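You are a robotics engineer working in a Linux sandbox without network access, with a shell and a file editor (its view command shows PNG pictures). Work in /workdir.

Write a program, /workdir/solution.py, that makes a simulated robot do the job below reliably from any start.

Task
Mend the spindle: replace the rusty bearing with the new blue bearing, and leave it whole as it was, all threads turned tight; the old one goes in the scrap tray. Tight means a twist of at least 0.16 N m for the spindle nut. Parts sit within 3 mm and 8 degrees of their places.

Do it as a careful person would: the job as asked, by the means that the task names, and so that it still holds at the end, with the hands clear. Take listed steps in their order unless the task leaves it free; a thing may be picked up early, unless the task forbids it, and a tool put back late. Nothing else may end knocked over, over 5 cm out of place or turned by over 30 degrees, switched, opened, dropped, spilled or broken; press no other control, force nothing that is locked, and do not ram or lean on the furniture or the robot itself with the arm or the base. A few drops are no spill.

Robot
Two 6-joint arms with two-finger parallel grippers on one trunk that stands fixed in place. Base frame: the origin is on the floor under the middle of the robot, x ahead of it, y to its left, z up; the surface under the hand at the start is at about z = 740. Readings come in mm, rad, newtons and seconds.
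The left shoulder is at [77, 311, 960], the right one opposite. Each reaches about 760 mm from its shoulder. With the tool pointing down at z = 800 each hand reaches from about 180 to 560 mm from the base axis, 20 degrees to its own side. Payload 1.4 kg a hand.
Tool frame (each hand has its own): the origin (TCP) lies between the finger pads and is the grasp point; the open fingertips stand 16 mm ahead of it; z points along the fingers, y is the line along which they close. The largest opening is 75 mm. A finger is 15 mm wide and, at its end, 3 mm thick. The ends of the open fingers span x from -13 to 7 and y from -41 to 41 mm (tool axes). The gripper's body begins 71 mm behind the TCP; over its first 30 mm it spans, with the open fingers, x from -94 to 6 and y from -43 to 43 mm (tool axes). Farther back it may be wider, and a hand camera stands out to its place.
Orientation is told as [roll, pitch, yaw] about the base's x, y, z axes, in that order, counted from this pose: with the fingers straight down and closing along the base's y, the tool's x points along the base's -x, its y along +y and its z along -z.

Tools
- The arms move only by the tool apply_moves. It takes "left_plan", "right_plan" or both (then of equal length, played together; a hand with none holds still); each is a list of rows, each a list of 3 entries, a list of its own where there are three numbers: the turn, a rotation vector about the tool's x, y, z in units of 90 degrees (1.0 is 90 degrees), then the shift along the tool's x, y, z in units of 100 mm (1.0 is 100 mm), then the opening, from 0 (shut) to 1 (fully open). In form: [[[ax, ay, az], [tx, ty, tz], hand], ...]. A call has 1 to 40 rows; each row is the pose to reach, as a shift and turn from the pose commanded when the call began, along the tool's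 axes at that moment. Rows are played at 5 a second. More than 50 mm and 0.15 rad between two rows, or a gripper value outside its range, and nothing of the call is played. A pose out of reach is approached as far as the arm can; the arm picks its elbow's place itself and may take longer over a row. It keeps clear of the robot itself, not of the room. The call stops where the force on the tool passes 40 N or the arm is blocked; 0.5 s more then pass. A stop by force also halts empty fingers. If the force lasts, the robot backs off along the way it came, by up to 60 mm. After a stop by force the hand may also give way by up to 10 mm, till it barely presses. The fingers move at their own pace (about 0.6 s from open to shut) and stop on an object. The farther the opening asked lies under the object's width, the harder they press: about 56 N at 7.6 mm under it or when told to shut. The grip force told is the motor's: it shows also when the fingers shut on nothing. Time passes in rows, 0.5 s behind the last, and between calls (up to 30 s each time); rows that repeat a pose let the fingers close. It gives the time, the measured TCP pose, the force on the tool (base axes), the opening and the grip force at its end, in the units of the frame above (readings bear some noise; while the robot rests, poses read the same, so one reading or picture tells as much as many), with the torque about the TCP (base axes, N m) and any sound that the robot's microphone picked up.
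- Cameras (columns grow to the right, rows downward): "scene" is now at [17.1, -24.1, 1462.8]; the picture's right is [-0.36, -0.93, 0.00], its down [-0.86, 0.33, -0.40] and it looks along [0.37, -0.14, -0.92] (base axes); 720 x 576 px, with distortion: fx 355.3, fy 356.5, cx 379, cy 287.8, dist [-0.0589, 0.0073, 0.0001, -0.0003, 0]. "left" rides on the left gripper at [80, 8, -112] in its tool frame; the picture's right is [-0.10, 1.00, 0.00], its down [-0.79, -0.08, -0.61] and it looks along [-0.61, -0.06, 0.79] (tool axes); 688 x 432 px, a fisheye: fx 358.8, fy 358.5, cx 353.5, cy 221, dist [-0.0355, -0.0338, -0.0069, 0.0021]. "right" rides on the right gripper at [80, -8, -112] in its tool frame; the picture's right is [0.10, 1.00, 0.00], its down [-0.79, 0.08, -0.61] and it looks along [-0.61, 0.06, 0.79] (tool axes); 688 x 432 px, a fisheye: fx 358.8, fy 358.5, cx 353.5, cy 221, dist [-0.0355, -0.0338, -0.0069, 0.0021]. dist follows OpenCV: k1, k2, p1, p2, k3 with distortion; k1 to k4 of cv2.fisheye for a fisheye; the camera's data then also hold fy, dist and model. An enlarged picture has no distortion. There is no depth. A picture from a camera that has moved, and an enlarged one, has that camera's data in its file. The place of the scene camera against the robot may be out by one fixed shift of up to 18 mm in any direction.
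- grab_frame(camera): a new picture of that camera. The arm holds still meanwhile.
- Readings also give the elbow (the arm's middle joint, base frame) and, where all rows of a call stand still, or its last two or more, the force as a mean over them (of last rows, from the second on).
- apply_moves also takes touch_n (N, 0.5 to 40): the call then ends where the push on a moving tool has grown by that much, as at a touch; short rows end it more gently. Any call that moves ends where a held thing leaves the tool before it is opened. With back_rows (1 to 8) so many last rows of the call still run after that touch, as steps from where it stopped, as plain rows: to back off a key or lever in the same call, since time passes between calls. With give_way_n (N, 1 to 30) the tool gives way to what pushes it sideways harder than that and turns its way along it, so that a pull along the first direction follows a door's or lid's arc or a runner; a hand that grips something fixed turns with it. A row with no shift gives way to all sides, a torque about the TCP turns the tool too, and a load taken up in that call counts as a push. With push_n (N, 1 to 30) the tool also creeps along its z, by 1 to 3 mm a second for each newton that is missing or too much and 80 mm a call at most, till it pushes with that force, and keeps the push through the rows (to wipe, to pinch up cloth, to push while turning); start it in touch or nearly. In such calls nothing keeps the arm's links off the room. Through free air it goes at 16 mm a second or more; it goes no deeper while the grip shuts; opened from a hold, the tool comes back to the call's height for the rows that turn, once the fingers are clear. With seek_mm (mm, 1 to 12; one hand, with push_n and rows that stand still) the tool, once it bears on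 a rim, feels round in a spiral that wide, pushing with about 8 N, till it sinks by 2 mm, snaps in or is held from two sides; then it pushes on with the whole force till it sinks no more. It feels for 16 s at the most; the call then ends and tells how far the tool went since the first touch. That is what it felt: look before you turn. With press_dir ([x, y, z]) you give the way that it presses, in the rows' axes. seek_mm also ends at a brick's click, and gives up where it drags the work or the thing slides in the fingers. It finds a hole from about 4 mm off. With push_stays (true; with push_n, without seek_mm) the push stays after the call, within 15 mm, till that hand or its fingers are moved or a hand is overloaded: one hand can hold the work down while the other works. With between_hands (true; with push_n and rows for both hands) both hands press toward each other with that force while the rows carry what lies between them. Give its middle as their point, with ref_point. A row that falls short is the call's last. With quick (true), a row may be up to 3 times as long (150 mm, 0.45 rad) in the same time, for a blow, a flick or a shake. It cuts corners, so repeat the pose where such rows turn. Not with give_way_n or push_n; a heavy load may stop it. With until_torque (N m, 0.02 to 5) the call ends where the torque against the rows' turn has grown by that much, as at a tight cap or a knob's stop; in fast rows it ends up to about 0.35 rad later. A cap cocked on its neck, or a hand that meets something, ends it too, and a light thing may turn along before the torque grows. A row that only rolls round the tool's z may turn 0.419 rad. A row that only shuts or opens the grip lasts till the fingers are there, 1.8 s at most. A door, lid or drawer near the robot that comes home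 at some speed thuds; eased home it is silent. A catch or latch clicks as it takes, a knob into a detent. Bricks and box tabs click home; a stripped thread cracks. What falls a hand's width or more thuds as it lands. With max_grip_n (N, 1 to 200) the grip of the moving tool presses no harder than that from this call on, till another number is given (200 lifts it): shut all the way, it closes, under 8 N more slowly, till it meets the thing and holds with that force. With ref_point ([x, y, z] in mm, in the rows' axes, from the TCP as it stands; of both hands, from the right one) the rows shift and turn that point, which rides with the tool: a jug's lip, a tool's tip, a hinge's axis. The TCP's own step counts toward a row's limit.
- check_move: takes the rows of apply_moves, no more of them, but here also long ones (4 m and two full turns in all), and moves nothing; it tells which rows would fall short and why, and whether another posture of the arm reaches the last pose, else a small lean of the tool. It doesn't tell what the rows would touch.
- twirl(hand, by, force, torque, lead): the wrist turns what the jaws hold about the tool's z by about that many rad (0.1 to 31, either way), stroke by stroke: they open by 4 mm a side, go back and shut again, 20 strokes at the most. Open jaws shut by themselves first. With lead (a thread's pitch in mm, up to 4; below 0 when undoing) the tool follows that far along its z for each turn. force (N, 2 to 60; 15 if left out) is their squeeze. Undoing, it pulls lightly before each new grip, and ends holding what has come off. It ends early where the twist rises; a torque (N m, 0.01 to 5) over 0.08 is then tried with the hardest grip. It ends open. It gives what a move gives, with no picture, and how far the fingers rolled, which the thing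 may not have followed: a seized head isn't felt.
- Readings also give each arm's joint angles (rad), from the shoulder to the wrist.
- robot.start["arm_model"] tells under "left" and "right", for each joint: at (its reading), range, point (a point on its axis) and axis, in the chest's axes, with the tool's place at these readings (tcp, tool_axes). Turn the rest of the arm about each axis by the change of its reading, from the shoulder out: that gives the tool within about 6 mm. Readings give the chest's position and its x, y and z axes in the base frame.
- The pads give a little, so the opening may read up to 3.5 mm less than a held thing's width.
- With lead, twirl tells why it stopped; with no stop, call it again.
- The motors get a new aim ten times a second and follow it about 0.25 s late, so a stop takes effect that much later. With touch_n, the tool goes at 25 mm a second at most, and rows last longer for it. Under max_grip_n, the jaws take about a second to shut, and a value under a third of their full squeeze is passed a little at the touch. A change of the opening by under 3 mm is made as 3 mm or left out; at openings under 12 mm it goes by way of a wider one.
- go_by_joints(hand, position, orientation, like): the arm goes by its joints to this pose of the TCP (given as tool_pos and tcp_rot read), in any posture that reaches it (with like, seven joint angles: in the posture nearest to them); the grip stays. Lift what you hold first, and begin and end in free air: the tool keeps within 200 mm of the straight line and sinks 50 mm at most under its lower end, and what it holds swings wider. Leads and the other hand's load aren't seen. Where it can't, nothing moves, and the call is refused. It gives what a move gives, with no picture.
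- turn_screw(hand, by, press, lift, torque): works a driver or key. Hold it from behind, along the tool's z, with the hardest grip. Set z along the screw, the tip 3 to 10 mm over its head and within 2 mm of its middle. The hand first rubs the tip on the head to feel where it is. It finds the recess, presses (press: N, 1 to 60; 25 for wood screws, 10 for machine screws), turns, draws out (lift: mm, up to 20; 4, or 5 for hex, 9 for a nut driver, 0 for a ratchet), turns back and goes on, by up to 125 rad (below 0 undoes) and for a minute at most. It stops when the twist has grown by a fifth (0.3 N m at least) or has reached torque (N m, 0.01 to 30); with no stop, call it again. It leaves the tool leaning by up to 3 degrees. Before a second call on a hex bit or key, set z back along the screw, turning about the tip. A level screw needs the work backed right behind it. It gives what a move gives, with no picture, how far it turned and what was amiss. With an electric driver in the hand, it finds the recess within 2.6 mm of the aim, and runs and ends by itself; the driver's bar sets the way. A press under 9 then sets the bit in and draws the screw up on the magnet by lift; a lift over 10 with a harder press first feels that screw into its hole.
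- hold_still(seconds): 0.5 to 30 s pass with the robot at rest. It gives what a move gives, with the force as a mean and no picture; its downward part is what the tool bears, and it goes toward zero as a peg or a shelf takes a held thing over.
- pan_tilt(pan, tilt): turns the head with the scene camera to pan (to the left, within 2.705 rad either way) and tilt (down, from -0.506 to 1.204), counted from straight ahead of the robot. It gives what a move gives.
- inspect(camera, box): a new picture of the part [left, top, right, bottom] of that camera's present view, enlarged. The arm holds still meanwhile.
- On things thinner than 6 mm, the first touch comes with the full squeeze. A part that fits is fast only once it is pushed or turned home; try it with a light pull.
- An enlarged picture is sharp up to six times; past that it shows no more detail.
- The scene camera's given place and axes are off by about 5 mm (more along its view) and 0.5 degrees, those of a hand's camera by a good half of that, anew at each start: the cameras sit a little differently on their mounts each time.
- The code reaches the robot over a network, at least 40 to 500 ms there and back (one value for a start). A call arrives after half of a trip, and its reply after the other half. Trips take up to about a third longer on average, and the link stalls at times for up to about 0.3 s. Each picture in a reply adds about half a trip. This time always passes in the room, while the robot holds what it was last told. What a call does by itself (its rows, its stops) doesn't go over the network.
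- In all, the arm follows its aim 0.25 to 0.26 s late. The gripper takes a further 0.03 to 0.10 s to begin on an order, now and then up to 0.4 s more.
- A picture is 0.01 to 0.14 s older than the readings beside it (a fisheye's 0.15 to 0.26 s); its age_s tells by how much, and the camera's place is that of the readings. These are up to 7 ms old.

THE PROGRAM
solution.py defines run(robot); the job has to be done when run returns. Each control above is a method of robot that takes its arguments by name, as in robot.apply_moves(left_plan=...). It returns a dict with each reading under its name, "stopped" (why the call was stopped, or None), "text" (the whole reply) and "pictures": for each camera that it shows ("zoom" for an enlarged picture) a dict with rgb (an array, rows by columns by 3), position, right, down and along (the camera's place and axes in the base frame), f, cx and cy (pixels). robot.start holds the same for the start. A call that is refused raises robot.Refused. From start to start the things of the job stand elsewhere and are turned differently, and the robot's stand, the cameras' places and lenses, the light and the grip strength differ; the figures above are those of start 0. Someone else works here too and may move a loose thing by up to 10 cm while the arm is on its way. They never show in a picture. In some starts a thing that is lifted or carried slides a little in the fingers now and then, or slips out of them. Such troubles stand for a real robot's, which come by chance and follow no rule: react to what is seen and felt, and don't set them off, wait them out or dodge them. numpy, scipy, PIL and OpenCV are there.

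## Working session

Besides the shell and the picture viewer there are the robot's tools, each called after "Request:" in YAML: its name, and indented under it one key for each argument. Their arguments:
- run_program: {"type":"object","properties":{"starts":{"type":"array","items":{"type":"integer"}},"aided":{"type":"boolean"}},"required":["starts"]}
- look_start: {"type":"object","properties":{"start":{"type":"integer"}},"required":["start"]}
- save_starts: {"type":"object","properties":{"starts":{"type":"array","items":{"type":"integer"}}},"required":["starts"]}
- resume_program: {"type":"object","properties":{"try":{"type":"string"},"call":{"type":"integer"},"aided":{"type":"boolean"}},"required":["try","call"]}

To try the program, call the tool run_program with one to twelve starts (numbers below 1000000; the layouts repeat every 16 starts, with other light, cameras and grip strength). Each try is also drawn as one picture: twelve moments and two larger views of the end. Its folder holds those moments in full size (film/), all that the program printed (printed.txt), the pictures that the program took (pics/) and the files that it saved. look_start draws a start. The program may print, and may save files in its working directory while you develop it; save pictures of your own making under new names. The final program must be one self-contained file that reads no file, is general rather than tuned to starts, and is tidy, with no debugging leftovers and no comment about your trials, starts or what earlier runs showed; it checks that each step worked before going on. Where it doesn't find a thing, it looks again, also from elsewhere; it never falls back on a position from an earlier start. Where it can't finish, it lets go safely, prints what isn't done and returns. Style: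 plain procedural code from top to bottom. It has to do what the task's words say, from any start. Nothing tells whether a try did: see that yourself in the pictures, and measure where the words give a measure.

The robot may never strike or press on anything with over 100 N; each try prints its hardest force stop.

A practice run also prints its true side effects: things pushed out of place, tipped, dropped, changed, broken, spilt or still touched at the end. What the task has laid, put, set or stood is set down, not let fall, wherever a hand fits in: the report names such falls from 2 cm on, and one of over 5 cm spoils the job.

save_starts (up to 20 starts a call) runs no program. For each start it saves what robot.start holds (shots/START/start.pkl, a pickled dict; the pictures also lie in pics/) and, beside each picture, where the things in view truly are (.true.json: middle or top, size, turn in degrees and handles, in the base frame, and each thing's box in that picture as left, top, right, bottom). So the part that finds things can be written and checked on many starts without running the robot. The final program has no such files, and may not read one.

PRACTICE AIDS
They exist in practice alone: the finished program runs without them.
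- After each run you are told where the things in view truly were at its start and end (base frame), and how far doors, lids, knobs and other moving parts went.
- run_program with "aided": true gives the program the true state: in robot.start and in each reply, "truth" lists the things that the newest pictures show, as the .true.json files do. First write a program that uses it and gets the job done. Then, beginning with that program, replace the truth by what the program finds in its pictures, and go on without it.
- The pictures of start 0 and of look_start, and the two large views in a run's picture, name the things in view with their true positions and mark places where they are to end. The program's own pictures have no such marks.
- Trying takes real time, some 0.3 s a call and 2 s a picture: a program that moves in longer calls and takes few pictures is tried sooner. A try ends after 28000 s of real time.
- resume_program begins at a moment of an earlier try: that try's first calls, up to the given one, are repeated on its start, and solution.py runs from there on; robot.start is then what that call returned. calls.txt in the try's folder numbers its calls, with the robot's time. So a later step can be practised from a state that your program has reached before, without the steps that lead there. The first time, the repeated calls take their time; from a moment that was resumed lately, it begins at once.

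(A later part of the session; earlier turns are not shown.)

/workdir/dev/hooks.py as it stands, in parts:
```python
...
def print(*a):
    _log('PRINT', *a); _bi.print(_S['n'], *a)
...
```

```bash
cd /workdir/dev; sed -n 301,560p src/e_*.py; cat hooks.py
```

```text
def comes_off(job, hand):
    """Pulls lightly at the held nut, and farther if it gives.  Tells whether it follows."""
    start = where(hand)
    for pull, rise in ((13, 4), (24, 11)):
        stopped = play(job['robot'], hand, line(where(hand), raised(start, pull), 4), shake=True)
        if stopped or where(hand)[2, 3] < start[2, 3] + rise:
            return False
    return True


def release_nut(job, hand, height):
    nut = let_go(job, hand)
    nut['pose'] = raised(job['place'], np.clip(height, nut['seat'], SHAFT_TOP))


def unscrew(job, hand, nut):
    """Turns the nut, stroke by stroke, until it comes away in the fingers."""
    centre = job['place'][:3, 3]
    swing, lean = plan_strokes(job, hand, nut)
    first, rise = outward(hand, centre) - swing, PITCH * swing / 180
    for stroke in range(2000 // swing):
        grip_nut(job, hand, nut, first, lean, stroke % 4 == 0)
        height = nut['pose'][2, 3] - job['level'] + rise
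        follow(job['robot'], hand, arc(grasp(nut, first, lean), centre, 2 * swing, rise))
        if (stroke == 0 or height > nut['seat'] + 6) and comes_off(job, hand):
            return
        release_nut(job, hand, height)
    raise Mishap("the nut doesn't come off")


def start_thread(job, hand):
    """Presses the held nut on the end of the shaft and turns it until the thread holds it."""
    centre, swing = job['place'][:3, 3], max(20, swing_for(job, hand, on_axis(job, hand, SHAFT_TOP, 0)))
    for _ in range(4):
        come_over(job, hand, swing)
        pose = on_axis(job, hand, SHAFT_TOP - 7, outward(hand, centre) + swing)
        move(job['robot'], hand, pose, 3, shake=True)
        play(job['robot'], hand, arc(pose, centre, -2 * swing), until_torque=0.25)
        if not comes_off(job, hand):
            return release_nut(job, hand, SHAFT_TOP - 1)
    raise Mishap("the nut doesn't catch the thread")


def screw_down(job, hand, nut):
    """Runs the nut down and turns it on in small steps until the twist, less the wrist's own friction, is firm."""
    centre = job['place'][:3, 3]
    swing, lean = plan_strokes(job, hand, nut)
    first, drop, friction = outward(hand, centre) + swing, PITCH * swing / 180, [0.1]
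    for stroke in range(2000 // swing):
        grip_nut(job, hand, nut, first, lean, stroke % 4 == 0)
        if stroke == 0 and comes_off(job, hand):
            raise Mishap("the nut isn't on its thread")
        height, pose = nut['pose'][2, 3] - job['level'] - drop, raised(grasp(nut, first, lean), -2)
        if play(job['robot'], hand, arc(pose, centre, -2 * swing, -drop), until_torque=0.15):
            done = (first - heading(where(hand)) + 20) % 360 - 20
            for degrees in np.arange(done + 2, min(done + 60, 2 * swing), 2):
                follow(job['robot'], hand, [spun(pose, centre, -degrees, -drop)])
                if hand['twist'] > np.median(friction) + FIRM_TWIST:
                    return leave(job, hand)
        else:
            friction.append(hand['twist'])
        release_nut(job, hand, height)
    raise Mishap("the nut doesn't get tight")


# ---------------------------------------------------------------- the job

def has_arrived(job, part, target):
    if target == 'spindle':
        return part['seated'] or part['name'] == 'nut' and on_shaft(job, part)
    if target == 'tray':
        return (np.abs(apply(inv(job['tray']), middle(part))) < (60, 40, 30)).all()
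    return apart(middle(part), job['place'][:3, 3]) > 100 and tilt(part['pose']) < ASKEW


def approach(job, hand, part, grip):
    """Makes room for a hand, brings it over a part with open fingers and looks at the part.  Gives the picture."""
    put_to_work(job, hand)
    travel(job, hand, grip)
    jaws(job['robot'], hand, opening_for(part))
    return look_at(job, hand, part, close=False)


def carry(job, part, target):
    """Takes a part to the target, or to a site from which it can be taken there."""
    hand, grip, aim = plan(job, part, target)
    try:
        approach(job, hand, part, grip)
        if part['name'] == 'nut' and on_shaft(job, part):
            unscrew(job, hand, part)
        else:
            chosen, grip, aim = plan(job, part, target)
            if chosen is not hand:
                return
            take(job, hand, part, grip)
    except Mishap:
        part['failed grips'].append(grip)
        raise
    if aim == 'aside':
        lay_aside(job, hand, shared=target == 'tray' or hand is not job['hands'][0])
    elif aim == 'tray':
        lay_in_tray(job, hand)
    elif part['name'] == 'nut':
        start_thread(job, hand)
    else:
        slide_on(job, hand)


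def free_hand(job, hand, shared=False):
    """After a mishap, empties a hand: the nut stays on its thread, and any other part is laid aside."""
    hand['sag'], part = np.zeros(6), hand['part']
    if part and part['name'] == 'nut' and apart(load_pose(hand)[:3, 3], job['place'][:3, 3]) < 20:
        if foot_height(job, hand) < SHAFT_TOP + 3 and not comes_off(job, hand):
            return release_nut(job, hand, foot_height(job, hand))
    if part:
        lay_aside(job, hand, shared)
    elif hand['opening'] == 0:
        jaws(job['robot'], hand, WIDEST)


def persist(job, part, step, *arguments):
    """Repeats a step with a part until it says that it is done, and puts things in order after each mishap."""
    for attempt in range(10):
        try:
            for hand in job['hands'] if attempt else ():
                free_hand(job, hand, part['rusty'] or hand is not job['hands'][0])
            if part['lost']:
                seek(job, part)
            if step(job, part, *arguments):
                return
        except Mishap as mishap:
            print('Trying again:', mishap)
    raise Unfinished(f"the {part['name']} gave trouble again and again")


def bring(job, part, target):
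    if target == 'tray' and job['tray'] is None:
        survey(job)
        if job['tray'] is None:
            raise Mishap('the tray is nowhere to be seen')
    if not has_arrived(job, part, target):
        carry(job, part, target)
    return has_arrived(job, part, target)


def examine(job, bearing):
    hand, grip, _ = plan(job, bearing, 'aside')
    picture = approach(job, hand, bearing, grip)
    bearing['rusty'] = is_rusty(job, picture, eye(hand), bearing, bearing['pose'])
    return True


def fasten(job, nut):
    if not bring(job, nut, 'spindle'):
        return False
    hand, grip, _ = plan(job, nut, 'aside')
    approach(job, hand, nut, grip)
    screw_down(job, hand, nut)
    if not nut['seated']:
        print('The nut jammed above its seat.')
        persist(job, nut, bring, 'aside')
    return nut['seated']


def take_stock(job, new):
    """Finds the spindle, the tray and the new bearing, turning the head where it has to."""
    for hand in job['hands']:
        park(job, hand)
    for pan, nod in ((0.2, 1.05), (-0.3, 1.0), (0.6, 1.0), (0.0, 0.8), (0.0, 1.15)):
        job['robot'].pan_tilt(pan=pan, tilt=nod)
        if find_spindle(job, scene_picture(job)):
            job['hands'].sort(key=lambda hand: apart(shoulder(hand), job['place'][:3, 3]))
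            for part in job['parts']:
                if part['seated']:
                    part['pose'] = raised(job['place'], part['seat'])
            survey(job)
            if job['tray'] is not None and not new['lost']:
                return
    if job['tray'] is None or job['bench'] is None:
        raise Unfinished("the spindle and the scrap tray aren't both to be seen")
    seek(job, new)


def mend(job, to_do):
    *stack, new = job['parts']
    take_stock(job, new)
    removed = []
    for part in reversed(stack):
        if 'bearing' in part['name']:
            persist(job, part, examine)
        if part['rusty'] or part is stack[0]:
            break
        persist(job, part, bring, 'aside')
        removed.append(part)
    if part['rusty']:
        persist(job, part, bring, 'tray')
        to_do.remove('scrap the rusty bearing')
        new['seat'] = part['seat']
        persist(job, new, bring, 'spindle')
        to_do.remove('fit the new bearing')
    else:
        print('Neither bearing looks rusty.')
    for part in reversed(removed[1:]):
        persist(job, part, bring, 'spindle')
    to_do.remove('build the spindle up')
    persist(job, removed[0], fasten)
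    to_do.remove('tighten the nut')


def withdraw(job):
    """Sets down whatever is still held and takes the hands clear."""
    for hand in job['hands']:
        try:
            if hand['part']:
                try:
                    lay_aside(job, hand)
                except Unfinished:
                    touch_down(job, hand, where(hand))
                    let_go(job, hand)
            park(job, hand)
        except (Mishap, job['robot'].Refused) as trouble:
            print(f"The {hand['side']} hand stays where it is:", trouble)


def new_job(robot):
    parts = [part | {'seated': True} for part in spindle_parts()]
    parts.append(new_part('new bearing', bearing_shape, 21, 12, 0, 2) | {'lost': True})
    return {'robot': robot, 'hands': [new_hand(robot, side) for side in ('left', 'right')], 'parts': parts,
            'place': None, 'level': None, 'tray': None, 'bench': None, 'bare': None, 'tall': None}


def run(robot):
    job = new_job(robot)
    to_do = ['scrap the rusty bearing', 'fit the new bearing', 'build the spindle up', 'tighten the nut']
    try:
        mend(job, to_do)
    except (Mishap, Unfinished, robot.Refused) as trouble:
        print('Giving up:', trouble)
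    withdraw(job)
    print('Not done: ' + '; '.join(to_do) if to_do else 'The spindle is mended.')


# ======== development hooks
import pickle as _pk, functools as _ft, time as _tm, sys as _sys, traceback as _tb, builtins as _bi
np.set_printoptions(precision=1, suppress=True, linewidth=200)
_LOG = open('log.txt', 'w'); _S = dict(depth=0, n=0, clock=0, job=None, truth={}, rec=[])
def _log(*a):
    _bi.print(f"{_S['n']:4d} {_S['clock']:6.1f}", ' ' * _S['depth'], *a, file=_LOG); _LOG.flush()
def print(*a):
    _log('PRINT', *a); _bi.print(_S['n'], *a)
def _rv(T): return np.degrees(Rotation.from_matrix(T[:3, :3]).as_rotvec())
def _rel(T):
    j = _S['job']; return T[:3, 3] - j['place'][:3, 3] if j and j['place'] is not None else T[:3, 3]
def _hs(h):
    w = where(h); e = Rotation.from_matrix(w[:3, :3] @ DOWN).as_euler('xyz', degrees=True)
    s = f"{h['side'][0]} {_rel(w)} {e} w{h['width']} tw{h['twist']}"
    if h['part']:
        f = w @ h['held']; s += f" foot {_rel(f)} tilt {tilt(f):.1f} yaw {heading(f):.1f}"
    return s
class _Robot:
    def __init__(s, r): s.r = r; s.start = r.start; s.Refused = r.Refused
    def __getattr__(s, name):
        def call(**kw):
            reply = getattr(s.r, name)(**kw); _S['n'] += 1; _S['clock'] = reply.get('clock', _S['clock']); _S['last'] = reply
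            if reply.get('stopped'): _log('STOP', reply['stopped'][:110])
            for k in reply:
                if 'sound' in k or 'heard' in k: _log('SOUND', reply[k])
            for t in reply.get('truth', []):
                if 'centre' in t:
                    v = (tuple(t['centre']), t.get('yaw'), t.get('tilt'))
                    key = (t['name'], v)
                    if key not in _S['truth']: _log('      truth', t['name'], *v)
                    _S['truth'][key] = 1
            keep = {k: v for k, v in reply.items() if k != 'truth'}; keep['pictures'] = {c: {**p, 'rgb': None} for c, p in reply.get('pictures', {}).items()}
            if not getattr(s.r, 'offline', False): _pk.dump((name, {}, {k: v for k, v in keep.items() if k != 'text' and 'chest' not in k}), _S['file']); _S['file'].flush()
            return reply
        return call
def _wrap(name, after=None, enter=True):
    f = globals()[name]
    @_ft.wraps(f)
    def g(*a, **k):
        tag = ' '.join(x['name'] if isinstance(x, dict) and 'name' in x else x['side'] if isinstance(x, dict) and 'side' in x else x if isinstance(x, str) else '' for x in a).strip()
        if enter: _log(name, tag); _S['depth'] += 1
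        n = _S['n']
        try: r = f(*a, **k)
        finally: _S['depth'] -= enter
        if after: _log(name, after(r, _S['n'] - n, *a, **k))
        return r
    globals()[name] = g
for _n in 'calibrate survey seek take leave set_down lay_aside lay_in_tray line_up slide_on unscrew start_thread screw_down carry examine fasten'.split(): _wrap(_n)
_wrap('travel', lambda r, n, job, h, goal: _hs(h), False)
_wrap('settle', lambda r, n, robot, h, goal, *a, **k: f"n{n} miss {difference(goal, where(h))[3:]} " + _hs(h), False)
_wrap('touch_down', lambda r, n, robot, h, goal: f"n{n} " + _hs(h), False)
_wrap('jaws', lambda r, n, robot, h, *a, **k: _hs(h), False)
_wrap('comes_off', lambda r, n, job, h: f"{r} " + _hs(h) + f" n{n} F{_S['last'][h['side'] + '_force']}", False)
_med0 = np.nanmedian
def _blue(*a):
    got = []
    np.nanmedian = lambda x, **k: (got.append(_med0(x, **k)), got[-1])[1]
    try: _rusty0(*a)
    finally: np.nanmedian = _med0
    return got[0]
_rusty0 = is_rusty
_wrap('is_rusty', lambda r, n, *a: f"{r} {_blue(*a):.2f}", False)
_wrap('looks_bare', lambda r, n, *a: r, False)
_wrap('plan_strokes', lambda r, n, *a: r, False)
_wrap('plan', lambda r, n, *a: f"{r[0]['side']} {_rel(r[1])} {Rotation.from_matrix(r[1][:3, :3] @ DOWN).as_euler('xyz', degrees=True)} {r[2]}", False)
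_wrap('note_pose', lambda r, n, job, p, pose: f"{p['name']} {_rel(pose)} tilt {tilt(pose):.1f} yaw {heading(pose):.1f} seated {p['seated']}", False)
_wrap('recognise', lambda r, n, job, p, *a: f"{p['name']} {r[1]:.2f} " + ('' if r[0] is None else f"{_rel(r[0])} tilt {tilt(r[0]):.0f}"), False)
_play0 = play
def play(robot, hand, poses, shake=False, **options):
    r = _play0(robot, hand, poses, shake, **options)
    who = [_sys._getframe(k).f_code.co_name for k in (1, 2, 3)]
    if set(who) & {'slide_on', 'screw_down', 'start_thread', 'unscrew'} and not set(who) & {'grip_nut', 'settle', 'leave', 'travel', 'comes_off'}: _log('play', r, _hs(hand))
    return r
_fit0 = fit
def fit(picture, camera, body, guess, *a, **k):
    pose, share = _fit0(picture, camera, body, guess, *a, **k)
    who = _sys._getframe(1).f_code.co_name
    if who == '<genexpr>': who = _sys._getframe(3).f_code.co_name
    if who not in ('<listcomp>', 'recognise', 'find_spindle'):
        _log('  fit', who, f"{share:.2f}", 'shift', pose[:3, 3] - guess[:3, 3], 'turn', _rv(pose @ inv(guess)))
    if 'on_fit' in _S: _S['on_fit'](who, picture, camera, body, pose, share, a)
    return pose, share
_mend0 = mend
def mend(job, to_do):
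    _S['job'] = job
    return _mend0(job, to_do)
_run0 = run
def run(robot):
    if not getattr(robot, 'offline', False):
        _S['file'] = open('rec.npy', 'wb'); _pk.dump({k: v for k, v in robot.start.items() if k != 'pictures'}, _S['file'])
    t = _tm.time(); c = _tm.process_time()
    try: _run0(_Robot(robot))
    except Exception:
        _log(_tb.format_exc()); _bi.print('CRASH', _tb.format_exc()[-400:])
    _bi.print('calls', _S['n'], 'clock', _S['clock'], 'real', round(_tm.time() - t), 'cpu', round(_tm.process_time() - c))
```

Request:
run_program:
  starts: [68,84,73,89,66,82,75,91,67,71,76,78]
  aided: true

```text
start 68: the program ran to its end; ended at 1964 s after 624 calls; force stops 0; side effects: none; picture: runs/037_start68/film.png
truly, at the start (base frame, mm): blue bearing middle [556.0, -224.0, 746.0], turned 163.0 degrees; spindle housing middle [530.0, 100.0, 807.0], turned -90.0 degrees; belt pulley middle [530.0, 100.0, 841.0], turned -90.0 degrees; spindle nut middle [530.0, 100.0, 861.0], turned -90.0 degrees; scrap tray top [385.0, -54.0, 744.0], turned -86.0 degrees; scrap tray middle [385.0, -54.0, 753.0], turned -86.0 degrees
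truly, at the end (base frame, mm): blue bearing middle [530.0, 100.0, 788.0], turned -159.0 degrees; spindle housing middle [531.0, 100.0, 807.0], turned -90.0 degrees; belt pulley middle [530.0, 100.0, 841.0], turned -93.0 degrees; spindle nut middle [530.0, 100.0, 861.0], turned -15.0 degrees; rusty bearing middle [389.0, -59.0, 750.0], turned -112.0 degrees; scrap tray top [385.0, -54.0, 744.0], turned -86.0 degrees
255 Trying again: the lower bearing slipped out of the fingers
319 Trying again: the new bearing slipped out of the fingers
624 The spindle is mended.
calls 624 clock 1963.6 real 1435 cpu 128

start 84: the program ran to its end; ended at 1913 s after 614 calls; force stops 0; side effects: none; picture: runs/037_start84/film.png
truly, at the start (base frame, mm): blue bearing middle [556.0, -224.0, 746.0], turned 163.0 degrees; spindle housing middle [530.0, 100.0, 807.0], turned -90.0 degrees; belt pulley middle [530.0, 100.0, 841.0], turned -90.0 degrees; spindle nut middle [530.0, 100.0, 861.0], turned -90.0 degrees; scrap tray top [385.0, -54.0, 744.0], turned -86.0 degrees; scrap tray middle [385.0, -54.0, 753.0], turned -86.0 degrees
truly, at the end (base frame, mm): blue bearing middle [530.0, 100.0, 788.0], turned -159.0 degrees; bearing spacer middle [530.0, 100.0, 806.0], turned -92.0 degrees; blue bearing middle [530.0, 100.0, 824.0], turned -87.0 degrees; spindle housing middle [530.0, 100.0, 807.0], turned -86.0 degrees; belt pulley middle [530.0, 100.0, 841.0], turned -90.0 degrees; spindle nut middle [530.0, 100.0, 861.0], turned -15.0 degrees; rusty bearing middle [386.0, -58.0, 750.0], turned -114.0 degrees; scrap tray top [385.0, -54.0, 744.0], turned -86.0 degrees
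614 The spindle is mended.
calls 614 clock 1912.9 real 1374 cpu 112

start 73: the program ran to its end; ended at 1637 s after 555 calls; force stops 0; side effects: none; picture: runs/037_start73/film.png
truly, at the start (base frame, mm): blue bearing middle [604.0, -10.0, 746.0], turned 144.0 degrees; spindle housing middle [530.0, 150.0, 807.0], turned -90.0 degrees; belt pulley middle [530.0, 150.0, 841.0], turned -90.0 degrees; spindle nut middle [530.0, 150.0, 861.0], turned -90.0 degrees; scrap tray top [452.0, -153.0, 744.0], turned 62.0 degrees; scrap tray middle [452.0, -153.0, 753.0], turned 62.0 degrees
truly, at the end (base frame, mm): blue bearing middle [530.0, 150.0, 788.0], turned 155.0 degrees; spindle housing middle [530.0, 150.0, 807.0], turned -90.0 degrees; belt pulley middle [530.0, 150.0, 841.0], turned -90.0 degrees; spindle nut middle [530.0, 150.0, 861.0], turned -27.0 degrees; rusty bearing middle [456.0, -156.0, 750.0], turned -116.0 degrees; scrap tray top [452.0, -153.0, 744.0], turned 62.0 degrees
555 The spindle is mended.
calls 555 clock 1636.5 real 1224 cpu 95

start 89: the program ran to its end; ended at 1770 s after 591 calls; force stops 0; side effects: none; picture: runs/037_start89/film.png
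truly, at the start (base frame, mm): blue bearing middle [604.0, -10.0, 746.0], turned 144.0 degrees; spindle housing middle [530.0, 150.0, 807.0], turned -90.0 degrees; belt pulley middle [530.0, 150.0, 841.0], turned -90.0 degrees; spindle nut middle [530.0, 150.0, 861.0], turned -90.0 degrees; scrap tray top [452.0, -153.0, 744.0], turned 62.0 degrees; scrap tray middle [452.0, -153.0, 753.0], turned 62.0 degrees
truly, at the end (base frame, mm): blue bearing middle [530.0, 150.0, 788.0], turned 157.0 degrees; spindle housing middle [531.0, 150.0, 807.0], turned -126.0 degrees; belt pulley middle [530.0, 150.0, 841.0], turned -88.0 degrees; spindle nut middle [530.0, 150.0, 861.0], turned -26.0 degrees; rusty bearing middle [456.0, -156.0, 750.0], turned -121.0 degrees; scrap tray top [452.0, -153.0, 744.0], turned 62.0 degrees
362 Trying again: the housing slipped out of the fingers
591 The spindle is mended.
calls 591 clock 1770.0 real 1339 cpu 106

start 66: the program ran to its end; ended at 1627 s after 482 calls; force stops 0; side effects: none; picture: runs/037_start66/film.png
truly, at the start (base frame, mm): blue bearing middle [427.0, 198.0, 746.0], turned 139.0 degrees; spindle housing middle [530.0, 200.0, 807.0], turned -90.0 degrees; belt pulley middle [530.0, 200.0, 841.0], turned -90.0 degrees; spindle nut middle [530.0, 200.0, 861.0], turned -90.0 degrees; scrap tray top [514.0, 55.0, 744.0], turned 179.0 degrees; scrap tray middle [514.0, 55.0, 753.0], turned 179.0 degrees
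truly, at the end (base frame, mm): blue bearing middle [530.0, 200.0, 824.0], turned -92.0 degrees; spindle housing middle [531.0, 200.0, 807.0], turned -91.0 degrees; belt pulley middle [530.0, 200.0, 841.0], turned -90.0 degrees; spindle nut middle [530.0, 200.0, 861.0], turned -2.0 degrees; rusty bearing middle [519.0, 53.0, 750.0], turned -107.0 degrees; scrap tray top [514.0, 55.0, 744.0], turned 179.0 degrees
278 Trying again: the upper bearing isn't where it was
482 The spindle is mended.
calls 482 clock 1627.0 real 1232 cpu 95

start 82: the program ran to its end; ended at 1489 s after 469 calls; force stops 0; side effects: none; picture: runs/037_start82/film.png
truly, at the start (base frame, mm): blue bearing middle [427.0, 198.0, 746.0], turned 139.0 degrees; spindle housing middle [530.0, 200.0, 807.0], turned -90.0 degrees; belt pulley middle [530.0, 200.0, 841.0], turned -90.0 degrees; spindle nut middle [530.0, 200.0, 861.0], turned -90.0 degrees; scrap tray top [514.0, 55.0, 744.0], turned 179.0 degrees; scrap tray middle [514.0, 55.0, 753.0], turned 179.0 degrees
truly, at the end (base frame, mm): blue bearing middle [530.0, 200.0, 788.0], turned 142.0 degrees; blue bearing middle [530.0, 200.0, 824.0], turned -106.0 degrees; spindle housing middle [531.0, 200.0, 807.0], turned -91.0 degrees; belt pulley middle [530.0, 200.0, 841.0], turned -90.0 degrees; spindle nut middle [530.0, 200.0, 861.0], turned 9.0 degrees; rusty bearing middle [517.0, 53.0, 750.0], turned -108.0 degrees; scrap tray top [514.0, 55.0, 744.0], turned 179.0 degrees
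97 Trying again: the nut slipped out of the fingers
262 Trying again: the upper bearing isn't where it was
469 The spindle is mended.
calls 469 clock 1488.6 real 1204 cpu 96

start 75: the program ran to its end; ended at 1523 s after 488 calls; force stops 0; side effects: none; picture: runs/037_start75/film.png
truly, at the start (base frame, mm): blue bearing middle [429.0, -46.0, 746.0], turned 80.0 degrees; spindle housing middle [530.0, 250.0, 807.0], turned -90.0 degrees; belt pulley middle [530.0, 250.0, 841.0], turned -90.0 degrees; spindle nut middle [530.0, 250.0, 861.0], turned -90.0 degrees; scrap tray top [449.0, 113.0, 744.0], turned -169.0 degrees; scrap tray middle [449.0, 113.0, 753.0], turned -169.0 degrees
truly, at the end (base frame, mm): blue bearing middle [530.0, 250.0, 788.0], turned 118.0 degrees; blue bearing middle [530.0, 250.0, 824.0], turned -90.0 degrees; spindle housing middle [530.0, 250.0, 807.0], turned -90.0 degrees; belt pulley middle [530.0, 250.0, 841.0], turned -89.0 degrees; spindle nut middle [530.0, 250.0, 861.0], turned -3.0 degrees; rusty bearing middle [450.0, 110.0, 750.0], turned -110.0 degrees; scrap tray top [449.0, 113.0, 744.0], turned -169.0 degrees
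488 The spindle is mended.
calls 488 clock 1523.4 real 1129 cpu 87

start 91: the program ran to its end; ended at 1732 s after 557 calls; force stops 0; side effects: none; picture: runs/037_start91/film.png
truly, at the start (base frame, mm): blue bearing middle [429.0, -46.0, 746.0], turned 80.0 degrees; spindle housing middle [530.0, 250.0, 807.0], turned -90.0 degrees; belt pulley middle [530.0, 250.0, 841.0], turned -90.0 degrees; spindle nut middle [530.0, 250.0, 861.0], turned -90.0 degrees; scrap tray top [449.0, 113.0, 744.0], turned -169.0 degrees; scrap tray middle [449.0, 113.0, 753.0], turned -169.0 degrees
truly, at the end (base frame, mm): blue bearing middle [530.0, 250.0, 788.0], turned 116.0 degrees; blue bearing middle [530.0, 250.0, 824.0], turned -90.0 degrees; spindle housing middle [531.0, 250.0, 807.0], turned -89.0 degrees; belt pulley middle [530.0, 250.0, 841.0], turned -90.0 degrees; spindle nut middle [530.0, 250.0, 861.0], turned -13.0 degrees; rusty bearing middle [449.0, 113.0, 750.0], turned -109.0 degrees; scrap tray top [449.0, 113.0, 744.0], turned -169.0 degrees
401 Trying again: the pulley doesn't slide home
557 The spindle is mended.
calls 557 clock 1731.7 real 1341 cpu 115

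start 67: the program ran to its end; ended at 1534 s after 454 calls; force stops 0; side effects: none; picture: runs/037_start67/film.png
truly, at the start (base frame, mm): blue bearing middle [386.0, 203.0, 746.0], turned 63.0 degrees; spindle housing middle [480.0, 250.0, 807.0], turned -90.0 degrees; belt pulley middle [480.0, 250.0, 841.0], turned -90.0 degrees; spindle nut middle [480.0, 250.0, 861.0], turned -90.0 degrees; scrap tray top [516.0, 45.0, 744.0], turned -175.0 degrees; scrap tray middle [516.0, 45.0, 753.0], turned -175.0 degrees
truly, at the end (base frame, mm): spindle housing middle [481.0, 250.0, 807.0], turned -90.0 degrees; belt pulley middle [480.0, 250.0, 841.0], turned -88.0 degrees; spindle nut middle [480.0, 250.0, 861.0], turned 19.0 degrees; rusty bearing middle [517.0, 43.0, 750.0], turned -114.0 degrees; scrap tray top [516.0, 45.0, 744.0], turned -175.0 degrees
454 The spindle is mended.
calls 454 clock 1533.8 real 1180 cpu 91

start 71: the program ran to its end; ended at 1599 s after 459 calls; force stops 0; side effects: none; picture: runs/037_start71/film.png
truly, at the start (base frame, mm): blue bearing middle [507.0, -89.0, 746.0], turned -24.0 degrees; spindle housing middle [480.0, 200.0, 807.0], turned -90.0 degrees; belt pulley middle [480.0, 200.0, 841.0], turned -90.0 degrees; spindle nut middle [480.0, 200.0, 861.0], turned -90.0 degrees; scrap tray top [369.0, 81.0, 744.0], turned 84.0 degrees; scrap tray middle [369.0, 81.0, 753.0], turned 84.0 degrees
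truly, at the end (base frame, mm): blue bearing middle [480.0, 200.0, 788.0], turned 3.0 degrees; bearing spacer middle [480.0, 200.0, 806.0], turned -90.0 degrees; blue bearing middle [480.0, 200.0, 824.0], turned -91.0 degrees; spindle housing middle [480.0, 200.0, 807.0], turned -90.0 degrees; belt pulley middle [480.0, 200.0, 841.0], turned -90.0 degrees; spindle nut middle [480.0, 200.0, 861.0], turned 10.0 degrees; rusty bearing middle [366.0, 82.0, 750.0], turned -113.0 degrees; scrap tray top [369.0, 81.0, 744.0], turned 84.0 degrees
459 The spindle is mended.
calls 459 clock 1599.2 real 1210 cpu 84

start 76: the program ran to its end; ended at 1453 s after 455 calls; force stops 0; side effects: none; picture: runs/037_start76/film.png
truly, at the start (base frame, mm): blue bearing middle [509.0, -71.0, 746.0], turned -77.0 degrees; spindle housing middle [480.0, 200.0, 807.0], turned -90.0 degrees; belt pulley middle [480.0, 200.0, 841.0], turned -90.0 degrees; spindle nut middle [480.0, 200.0, 861.0], turned -90.0 degrees; scrap tray top [361.0, 125.0, 744.0], turned -53.0 degrees; scrap tray middle [361.0, 125.0, 753.0], turned -53.0 degrees
truly, at the end (base frame, mm): bearing spacer middle [480.0, 200.0, 806.0], turned -90.0 degrees; blue bearing middle [480.0, 200.0, 824.0], turned -91.0 degrees; spindle housing middle [481.0, 200.0, 807.0], turned -90.0 degrees; belt pulley middle [480.0, 200.0, 841.0], turned -90.0 degrees; spindle nut middle [480.0, 200.0, 861.0], turned -27.0 degrees; rusty bearing middle [361.0, 125.0, 750.0], turned -106.0 degrees; scrap tray top [361.0, 125.0, 744.0], turned -53.0 degrees; scrap tray middle [361.0, 125.0, 753.0], turned -53.0 degrees
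455 The spindle is mended.
calls 455 clock 1452.8 real 1152 cpu 87

start 78: the program ran to its end; ended at 1554 s after 496 calls; force stops 0; side effects: none; picture: runs/037_start78/film.png
truly, at the start (base frame, mm): blue bearing middle [417.0, 10.0, 746.0], turned 9.0 degrees; spindle housing middle [480.0, 200.0, 807.0], turned -90.0 degrees; belt pulley middle [480.0, 200.0, 841.0], turned -90.0 degrees; spindle nut middle [480.0, 200.0, 861.0], turned -90.0 degrees; scrap tray top [560.0, -100.0, 744.0], turned -90.0 degrees; scrap tray middle [560.0, -100.0, 753.0], turned -90.0 degrees
truly, at the end (base frame, mm): blue bearing middle [480.0, 200.0, 788.0], turned 32.0 degrees; spindle housing middle [481.0, 200.0, 807.0], turned -94.0 degrees; belt pulley middle [480.0, 200.0, 841.0], turned -90.0 degrees; spindle nut middle [480.0, 200.0, 861.0], turned 16.0 degrees; rusty bearing middle [563.0, -101.0, 750.0], turned -144.0 degrees; scrap tray top [560.0, -100.0, 744.0], turned -90.0 degrees
496 The spindle is mended.
calls 496 clock 1554.3 real 1265 cpu 108
```

```bash
cd /workdir/runs/037_start91; awk '$1>=335 && $1<=445' log.txt | grep -v "truth" | cut -c1-190 | head -150
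```

```text
 335 1028.3     jaws l [-3.1  1.2 82.3] [  0.2 -25.4  -6.2] w75.0 tw-0.01
 337 1031.8       fit sight 0.68 shift [-0.2  0.8 -0.3] turn [ 0.1 -0.2  0.1]
 337 1031.8       fit look_at 0.84 shift [-0.3 -0.6  0.8] turn [0.  0.2 0. ]
 337 1031.8     note_pose housing [ 0.9  0.  39.9] tilt 0.1 yaw 0.1 seated True
 337 1031.8  carry pulley spindle
 337 1031.8   plan left [-34.3 119.9  23.6] [ -0.  -25.    9.3] spindle
 338 1038.6   travel l [-35.6 119.1  80.5] [  0.1 -24.9   9.2] w75.0 tw-0.01
 339 1039.8   jaws l [-35.5 119.   80.5] [  0.  -24.9   9.1] w72.0 tw0.0
 340 1039.8   recognise pulley 0.66 [-30.  119.1  -0.6] tilt 0
 340 1039.8   note_pose pulley [-30.  119.1  -0.6] tilt 0.3 yaw 13.3 seated False
 340 1039.8   plan left [-34.1 118.4  23.2] [  0.  -25.    9.1] spindle
 340 1039.8   take left pulley
 341 1054.0    travel l [-35.2 118.6  80.7] [ -0.2 -24.7   9.2] w72.0 tw-0.02
 342 1058.2    settle n1 miss [ 0.5 -1.1  0.2] l [-34.7 119.5  31. ] [ -0.  -25.    9.2] w72.0 tw0.01
 343 1058.2      fit look_at 0.71 shift [-0.1  0.1  0. ] turn [-0.  -0.1  1.7]
 343 1058.2    note_pose pulley [-30.1 119.2  -0.5] tilt 0.2 yaw 15.0 seated False
 346 1067.9    settle n3 miss [-1.1 -0.3  0.3] l [-33.1 118.8  23. ] [ -0. -25.   9.] w72.0 tw0.0
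 347 1070.0    jaws l [-33.  118.6  23.1] [ -0. -25.   9.] w48.7 tw0.02
 347 1070.0   slide_on left
 348 1074.6    travel l [-36.4 117.2  82.5] [ -0.  -23.9   9. ] w48.7 tw0.0 foot [-33.9 117.6  59. ] tilt 1.2 yaw 15.0
 349 1074.6      fit check_hold 0.73 shift [-0.5  0.1  0.1] turn [-0.3  0.  -0.3]
 350 1080.6    travel l [ -6.5   1.2 154.9] [ -0.2 -24.4  -6.2] w48.7 tw-0.01 foot [ -3.2   0.9 131.4] tilt 0.7 yaw 0.0
 350 1080.6    line_up left
 353 1089.6     settle n3 miss [ 0.9 -0.5  2.4] l [ -4.5   0.8 152.3] [ -0.3 -24.7  -6.3] w48.7 tw0.02 foot [ -1.1   0.5 128.9] tilt 0.4 yaw -0.1
 354 1089.6       fit check_hold 0.76 shift [-0.  0.  0.] turn [-0.2  0.  -0.3]
 354 1089.6       fit sight 0.74 shift [-0.  -1.1  0.2] turn [-0.1  0.3 -0.2]
 355 1093.6     settle n1 miss [ 0.1 -0.6  0.7] l [ -3.7   1.  153.9] [ -0.2 -24.9  -6.3] w48.7 tw0.03 foot [ -0.2   0.7 130.5] tilt 0.2 yaw 0.3
 356 1097.2    play False l [ -2.9   0.6 142.4] [ -0.3 -25.2  -6.3] w48.7 tw-0.01 foot [  0.7   0.2 119.1] tilt 0.1 yaw 0.2
 357 1100.8    play False l [ -1.8   0.3 133.8] [ -0.2 -26.   -6.3] w48.7 tw0.05 foot [  2.1  -0.1 110.5] tilt 0.9 yaw 0.3
 358 1104.4    play False l [ -0.9   0.9 133.4] [ -0.2 -26.5  -6.3] w48.7 tw0.03 foot [  3.2   0.6 110.1] tilt 1.4 yaw 0.3
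 358 1104.4    line_up left
 359 1107.7     settle n1 miss [ 0.2 -0.7  0.1] l [ -3.8   1.1 141.5] [ -0.4 -25.   -6.3] w48.7 tw0.03 foot [ -0.3   0.7 118.1] tilt 0.1 yaw 0.2
 360 1107.7       fit check_hold 0.78 shift [ 0.2 -0.  -0.2] turn [-0.1  0.8 -0.5]
 360 1107.7       fit sight 0.72 shift [-0.5  0.7 -0.4] turn [0.  0.3 0.1]
 362 1114.7     settle n2 miss [0.4 0.1 0.5] l [ -4.    0.2 140.8] [ -0.2 -25.8  -6.8] w48.7 tw0.03 foot [ -0.5  -0.1 117.6] tilt 0.2 yaw 0.3
 363 1118.3    play False l [ -0.7   0.7 134. ] [ -0.1 -26.8  -7.2] w48.7 tw-0.01 foot [  3.2   0.4 110.9] tilt 0.9 yaw -0.1
 364 1122.0    play False l [ -0.8   0.6 133.7] [ -0.1 -27.3  -7.1] w48.7 tw0.02 foot [  3.3   0.2 110.6] tilt 1.3 yaw 0.0
 364 1122.0    line_up left
 365 1125.2     settle n1 miss [ 0.7 -0.3  0.6] l [ -4.3   0.6 141.2] [ -0.2 -25.9  -7.1] w48.7 tw-0.02 foot [ -0.7   0.3 118. ] tilt 0.0 yaw -0.0
 366 1125.2       fit check_hold 0.79 shift [ 0.1 -0.1 -0. ] turn [-0.1  0.5 -0.5]
 366 1125.2       fit sight 0.70 shift [-0.1 -0.7  0.1] turn [ 0.   0.1 -0.1]
 367 1129.1     settle n1 miss [-0.4  0.5  0.6] l [ -3.3  -0.1 141.2] [ -0.  -26.4  -7.5] w48.7 tw0.0 foot [  0.4  -0.5 118. ] tilt 0.1 yaw 0.1
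 368 1132.7    play False l [ -1.1   0.  134. ] [  0.2 -27.1  -5. ] w48.7 tw-0.02 foot [  2.8  -0.2 110.8] tilt 0.7 yaw 2.7
 369 1136.4    play False l [ -1.1   0.4 133.5] [  0.1 -27.5  -5. ] w48.7 tw0.0 foot [  3.    0.2 110.4] tilt 1.1 yaw 2.7
 369 1136.4    line_up left
 370 1139.6     settle n1 miss [-1.   0.2 -0.6] l [ -2.7   0.2 142.2] [  0.3 -26.5  -7.5] w48.7 tw-0.02 foot [  1.   -0.1 119. ] tilt 0.2 yaw 0.2
 371 1139.6       fit check_hold 0.80 shift [ 0. -0. -0.] turn [-0.1  0.2 -0.3]
 371 1139.6       fit sight 0.71 shift [ 0.2  0.8 -0. ] turn [-0.   0.1  0.1]
 372 1143.5     settle n1 miss [ 0.1 -0.8  0.6] l [ -3.8   1.1 141. ] [  0.1 -26.5  -7.8] w48.7 tw0.03 foot [ -0.2   0.8 117.8] tilt 0.1 yaw 0.2
 373 1147.1    play False l [ -1.4  -0.9 133.9] [  0.2 -27.4 -10.5] w48.7 tw-0.04 foot [  2.5  -1.5 110.8] tilt 0.7 yaw -2.5
 374 1150.7    play False l [ -1.7  -0.2 133.5] [  0.2 -27.9 -10.4] w48.7 tw0.01 foot [  2.5  -0.7 110.4] tilt 1.3 yaw -2.3
 374 1150.7    line_up left
 375 1153.9     settle n1 miss [1.3 0.6 0.8] l [ -5.   -0.2 140.8] [ -0.1 -26.5  -7.8] w48.7 tw-0.01 foot [ -1.4  -0.6 117.6] tilt 0.2 yaw 0.1
 376 1153.9       fit check_hold 0.79 shift [ 0.2 -0.  -0.1] turn [ 0.   0.6 -0.3]
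 376 1153.9       fit sight 0.71 shift [-0.5 -1.4  0.1] turn [ 0.1  0.1 -0.2]
 377 1158.5     settle n1 miss [-0.  -0.2 -0.4] l [ -3.7   0.6 141.9] [  0.2 -27.2  -8.1] w48.7 tw0.01 foot [  0.    0.2 118.8] tilt 0.1 yaw 0.2
 378 1162.1    play False l [ -1.3  -0.1 134.2] [  0.2 -28.2  -3.1] w48.7 tw-0.05 foot [  2.8  -0.1 111.1] tilt 0.9 yaw 5.1
 379 1165.7    play False l [ -1.1   0.5 133.2] [  0.2 -28.4  -3.1] w48.7 tw0.02 foot [  3.1   0.4 110.1] tilt 1.1 yaw 5.2
 379 1165.7    line_up left
 380 1169.0     settle n1 miss [ 1.5 -0.1  1. ] l [ -5.2   0.5 140.2] [  0.4 -26.8  -8.1] w48.7 tw0.01 foot [ -1.6   0.2 117.1] tilt 0.4 yaw 0.3
 381 1169.0       fit check_hold 0.76 shift [ 0.2 -0.1 -0.2] turn [ 0.   1.  -0.4]
 381 1169.0       fit sight 0.70 shift [0.2 0.9 0.1] turn [-0.  -0.   0.1]
 382 1173.1     settle n1 miss [0.6 0.4 1.1] l [ -4.5  -0.  140. ] [  0.4 -28.4  -8.9] w48.7 tw-0.02 foot [ -0.5  -0.4 117. ] tilt 0.1 yaw -0.2
 383 1176.7    play False l [ -1.5   0.3 133.6] [  0.6 -29.2 -13.7] w48.7 tw-0.01 foot [  2.7  -0.5 110.7] tilt 0.9 yaw -4.9
 384 1180.3    play False l [ -1.5   1.  133.1] [  0.6 -29.6 -13.7] w48.7 tw0.05 foot [  2.8   0.2 110.2] tilt 1.3 yaw -4.9
 384 1180.3    line_up left
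 385 1183.5     settle n1 miss [1.9 0.4 0.3] l [ -5.8  -0.  140.9] [  0.5 -28.   -8.5] w48.7 tw0.03 foot [ -2.   -0.4 117.9] tilt 0.3 yaw 0.3
 386 1183.5       fit check_hold 0.76 shift [ 0.2 -0.  -0.1] turn [-0.   0.8 -0.3]
 386 1183.5       fit sight 0.71 shift [ 0.  -0.4 -0.1] turn [ 0.  -0.  -0.1]
 388 1190.3     settle n2 miss [-0.8 -0.1 -0.5] l [ -3.2   0.5 141.7] [  0.6 -29.1  -9. ] w48.7 tw-0.01 foot [  0.8   0.  118.7] tilt 0.0 yaw 0.1
 389 1194.0    play False l [ -3.1   0.2 132.9] [  0.4 -29.5  -0.9] w48.7 tw-0.01 foot [  1.1   0.3 110. ] tilt 0.5 yaw 8.1
 390 1197.6    play False l [ -3.5   1.3 131.4] [  0.6 -29.5  -1.1] w48.7 tw0.01 foot [  0.7   1.4 108.5] tilt 0.5 yaw 8.0
 390 1197.6    line_up left
 391 1200.8     settle n1 miss [0.9 0.1 0.5] l [ -4.9   0.4 138.9] [  0.7 -28.9  -9. ] w48.7 tw0.05 foot [ -0.9  -0.  115.9] tilt 0.1 yaw 0.1
 392 1200.8       fit check_hold 0.75 shift [ 0.2 -0.1 -0.1] turn [ 0.1  0.7 -0.5]
 392 1200.8       fit sight 0.71 shift [-0.   0.8 -0.1] turn [-0.   0.   0.1]
 395 1210.7     settle n3 miss [ 0.3 -0.3 -0.3] l [ -4.4   0.7 139.7] [  0.9 -29.9  -9.6] w48.7 tw0.01 foot [ -0.2   0.2 116.8] tilt 0.2 yaw 0.1
 396 1214.3    play False l [ -3.2   1.6 132. ] [  1.4 -30.3 -17.7] w48.5 tw0.05 foot [  1.    0.7 109.1] tilt 0.7 yaw -7.8
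 397 1217.9    play False l [ -3.4   1.4 131.8] [  0.9 -30.6 -17.4] w48.5 tw0.06 foot [  0.9   0.2 108.9] tilt 0.8 yaw -7.8
 397 1217.9    line_up left
 398 1221.1     settle n1 miss [-1.7  0.  -0.7] l [ -2.3   0.5 140.6] [  0.9 -29.9  -9.6] w48.5 tw0.02 foot [  1.8  -0.  117.7] tilt 0.1 yaw 0.0
 399 1221.1       fit check_hold 0.74 shift [ 0.2 -0.  -0.1] turn [ 0.   1.  -0.1]
 399 1221.1       fit sight 0.70 shift [ 0.4 -0.6  0. ] turn [ 0.  -0.1 -0. ]
 401 1228.0     settle n2 miss [ 0.   0.1 -0.3] l [ -4.2   0.3 140.1] [  1.1 -30.8  -9.7] w48.5 tw0.02 foot [  0.   -0.1 117.2] tilt 0.1 yaw 0.2
 401 1228.0  PRINT Trying again: the pulley doesn't slide home
 401 1228.0  lay_aside left
 402 1231.6   travel l [ -6.6   0.9 149.9] [  1.  -29.7  -9.6] w48.5 tw0.0 foot [ -2.7   0.5 127. ] tilt 1.0 yaw 0.2
 403 1231.6     fit check_hold 0.75 shift [ 0.  0. -0.] turn [-0.  -0.1  0.1]
 404 1238.8   travel l [-43.1 116.4  81.8] [  0.9 -29.6   8.7] w48.5 tw0.02 foot [-39.4 117.2  58.9] tilt 1.1 yaw 18.4
 405 1238.8   looks_bare True
 405 1238.8   set_down left
 408 1249.2    settle n3 miss [ 0.4 -0.5  1.8] l [-40.3 118.4  33. ] [  0.9 -30.4   8.9] w48.5 tw0.0 foot [-36.3 119.2  10.2] tilt 0.3 yaw 18.6
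 410 1256.4    touch_down n2 l [-32.6 120.7  22. ] [  1.  -32.2   8.8] w48.5 tw0.0 foot [-28.  121.7  -0.7] tilt 1.5 yaw 18.5
 410 1256.4    leave left
 411 1257.8     jaws l [-31.6 121.7  22.7] [  0.9 -32.5   8.9] w71.6 tw-0.03
 413 1261.2       fit look_at 0.71 shift [-0.2  0.3  0.4] turn [ 0.   1.2 -0. ]
 413 1261.2     note_pose pulley [-28.1 122.   -0.3] tilt 0.4 yaw 18.5 seated False
 413 1261.2  carry pulley spindle
 413 1261.2   plan left [-32.4 121.2  23.4] [ -0.  -25.    9.4] spindle
 414 1266.3   travel l [-33.3 120.4  79.4] [ -0.  -24.6   9.3] w71.6 tw-0.04
 415 1267.5   jaws l [-33.8 120.   79.1] [ -0.  -24.4   9.3] w71.6 tw0.0
 416 1267.5   recognise pulley 0.66 [-28.1 122.1  -0.6] tilt 0
 416 1267.5   note_pose pulley [-28.1 122.1  -0.6] tilt 0.3 yaw 18.1 seated False
 416 1267.5   plan left [-32.3 121.3  23.1] [ -0.  -25.    9.4] spindle
 416 1267.5   take left pulley
 417 1281.0    travel l [-34.  119.4  79.2] [ -0.1 -24.6   9.1] w71.6 tw-0.06
 418 1285.3    settle n1 miss [-0.7  0.2  0.6] l [-31.6 121.2  30.5] [ -0.1 -24.8   9.4] w71.6 tw-0.02
 419 1285.3      fit look_at 0.72 shift [-0.4 -0.7  0.4] turn [-0.1 -0.   0.1]
 419 1285.3    note_pose pulley [-28.5 121.4  -0.3] tilt 0.3 yaw 18.1 seated False
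 420 1289.0    settle n1 miss [ 0.6 -0.9 -0.6] l [-33.3 121.6  24.1] [  0.1 -25.    9.7] w71.6 tw0.0
 421 1290.8    jaws l [-33.3 121.7  24.3] [  0.1 -25.    9.8] w48.5 tw-0.02
 421 1290.8   slide_on left
 422 1295.4    travel l [-36.6 121.4  84. ] [  0.1 -24.    9.7] w48.5 tw0.0 foot [-32.4 122.2  59.6] tilt 0.8 yaw 18.1
 423 1295.4      fit check_hold 0.74 shift [-0.1  0.1  0.4] turn [-0.2 -0.1 -0. ]
 424 1301.4    travel l [ -6.7   1.6 156.1] [ -0.3 -24.   -8.2] w48.5 tw0.01 foot [ -2.2   1.  131.3] tilt 0.7 yaw 0.2
 424 1301.4    line_up left
 426 1307.5     settle n2 miss [ 0.7 -0.7  2.5] l [ -5.5   1.3 153.6] [ -0.2 -24.1  -8.4] w48.5 tw-0.02 foot [ -1.    0.7 128.8] tilt 0.6 yaw -0.0
 427 1307.5       fit check_hold 0.78 shift [-0.1  0.   0.1] turn [-0.1 -0.  -0.1]
 427 1307.5       fit sight 0.73 shift [-0.4 -0.5  0.2] turn [-0.1  0.  -0.1]
 431 1320.3     settle n4 miss [ 0.6 -0.2  1.6] l [ -5.4   0.8 154.5] [ -0.3 -24.5  -8.5] w48.5 tw0.03 foot [ -0.6   0.2 129.7] tilt 0.1 yaw 0.0
 432 1324.0    play False l [ -4.    0.9 143.4] [ -0.2 -25.1  -8.3] w48.5 tw0.03 foot [  1.    0.2 118.6] tilt 0.4 yaw 0.3
 433 1327.6    play False l [ -4.3   1.1 134.1] [ -0.3 -24.8  -8.5] w48.5 tw0.0 foot [  0.6   0.5 109.3] tilt 0.2 yaw 0.1
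 434 1331.2    play False l [ -4.8   1.2 123.9] [ -0.2 -24.9  -8.3] w48.5 tw0.02 foot [ 0.2  0.6 99.2] tilt 0.2 yaw 0.3
 435 1334.8    play False l [ -4.9   0.3 114.4] [ -0.1 -24.8  -8.4] w48.5 tw-0.06 foot [ 0.  -0.2 89.7] tilt 0.2 yaw 0.2
 436 1338.0    play False l [ -4.9   2.  114.2] [ -0.1 -24.9  -8.3] w48.5 tw0.07 foot [ 0.1  1.5 89.5] tilt 0.3 yaw 0.4
 436 1338.0    leave left
 437 1339.4     jaws l [ -4.    2.  114.9] [  0.  -25.1  -8.3] w72.5 tw0.03
 439 1342.8       fit sight 0.73 shift [-0.3  0.6 -0.2] turn [-0.   0.1  0.1]
 439 1342.8       fit look_at 0.86 shift [-0.6 -1.5  0.5] turn [-0.1  0.  -0.1]
 439 1342.8     note_pose pulley [-0.5  0.  90. ] tilt 0.2 yaw 0.2 seated True
 439 1342.8  fasten nut
 439 1342.8   carry nut spindle
 439 1342.8    plan left [-99.8  72.4  18.1] [  0.  -25.    3.7] spindle
 440 1348.7    travel l [-101.3   71.3   79.7] [ -0.1 -24.4   3.5] w72.5 tw-0.03
 441 1350.3    jaws l [-101.3   71.4   79.6] [ -0.1 -24.4   3.5] w53.5 tw0.04
 442 1350.3    recognise nut 0.81 [-95.3  74.2  -1. ] tilt 1
 442 1350.3    note_pose nut [-95.3  74.2  -1. ] tilt 0.5 yaw -0.0 seated False
 442 1350.3    plan left [-99.6  73.9  18.4] [ -0.  -25.    3.9] spindle
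 442 1350.3    take left nut
 443 1356.5     travel l [-98.9  74.3  81.8] [ -0.2 -24.8   4. ] w53.5 tw0.02
 444 1360.7     settle n1 miss [-0.3 -0.1  1.4] l [-99.3  74.   25. ] [  0.  -24.8   3.9] w53.5 tw0.01
 445 1360.7       fit look_at 0.83 shift [ 0.2 -1.   0. ] turn [ 0.1 -0.4  0. ]
 445 1360.7     note_pose nut [-95.2  73.2  -1. ] tilt 0.9 yaw -0.0 seated False
```

```bash
cd /workdir/runs; cat > /tmp/st.py <<'E'
import glob,re,collections
st=collections.defaultdict(list)
for f in sorted(glob.glob('03[0-7]_start*/log.txt')):
    part=None;n=None
    for l in open(f):
        w=l.split()
        if len(w)<3: continue
        if w[2]=='carry': 
            if n is not None: st[part].append((n,f.split('/')[0])); n=None
            part=' '.join(w[3:-1])
        elif w[2]=='slide_on': n=0
        elif w[2]=='line_up' and n is not None: n+=1
        elif w[2] in('leave','PRINT') and n is not None: st[part].append((n,f.split('/')[0])); n=None
for p,v in st.items():
    print(p, sorted(collections.Counter(a for a,_ in v).items()), [b for a,b in v if a>3])
E
python3 /tmp/st.py; grep -h PRINT 03[0-7]_start*/log.txt | sed 's/^.*PRINT//' | sort | uniq -c | sort -rn
```

```text
new bearing [(0, 4), (1, 49), (2, 2), (3, 2)] []
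spacer [(0, 1), (1, 50), (2, 2), (3, 1)] []
upper bearing [(1, 51), (2, 1), (3, 1)] []
housing [(0, 1), (1, 49), (2, 2), (3, 2), (4, 1)] ['037_start78']
pulley [(0, 1), (1, 43), (2, 8), (3, 3), (9, 1)] ['037_start91']
     53  The spindle is mended.
     10  Trying again: the left hand doesn't get to its place
      7  Not done: scrap the rusty bearing; fit the new bearing; build the spindle up; tighten the nut
      7  None
      5  Trying again: the pulley isn't where it was
      5  Trying again: the nut doesn't come off
      4  Trying again: the pulley slipped out of the fingers
      4  Trying again: the new bearing slipped out of the fingers
      4  Trying again: the new bearing isn't where it was
      3  toppled
      3  Trying again: the upper bearing isn't where it was
      2  Trying again: the nut slipped out of the fingers
      2  Trying again: the nut doesn't catch the thread
      2  Trying again: the lower bearing slipped out of the fingers
      2  Trying again: the housing slipped out of the fingers
      2  Giving up: test over
      1  Trying again: the spacer slipped out of the fingers
      1  Trying again: the spacer isn't where it was
      1  Trying again: the pulley doesn't slide home
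      1  Trying again: the nut isn't where it was
      1  Trying again: the housing isn't where it was
      1  Trying again: the fingers missed the nut
      1  The left hand stays where it is: nothing bears the part
      1  Giving up: there's no room to lay the upper bearing down
      1  Giving up: the pulley isn't where it was
      1  Giving up: the nut gave trouble again and again
      1  Giving up: the new bearing isn't where it was
      1  Giving up: no hand gets at the housing
      1  ('pulley', 2)
      1  ('pulley', 1)
      1  ('new bearing', 1)
      1  ('housing', 2)
      1  ('housing', 1)
```

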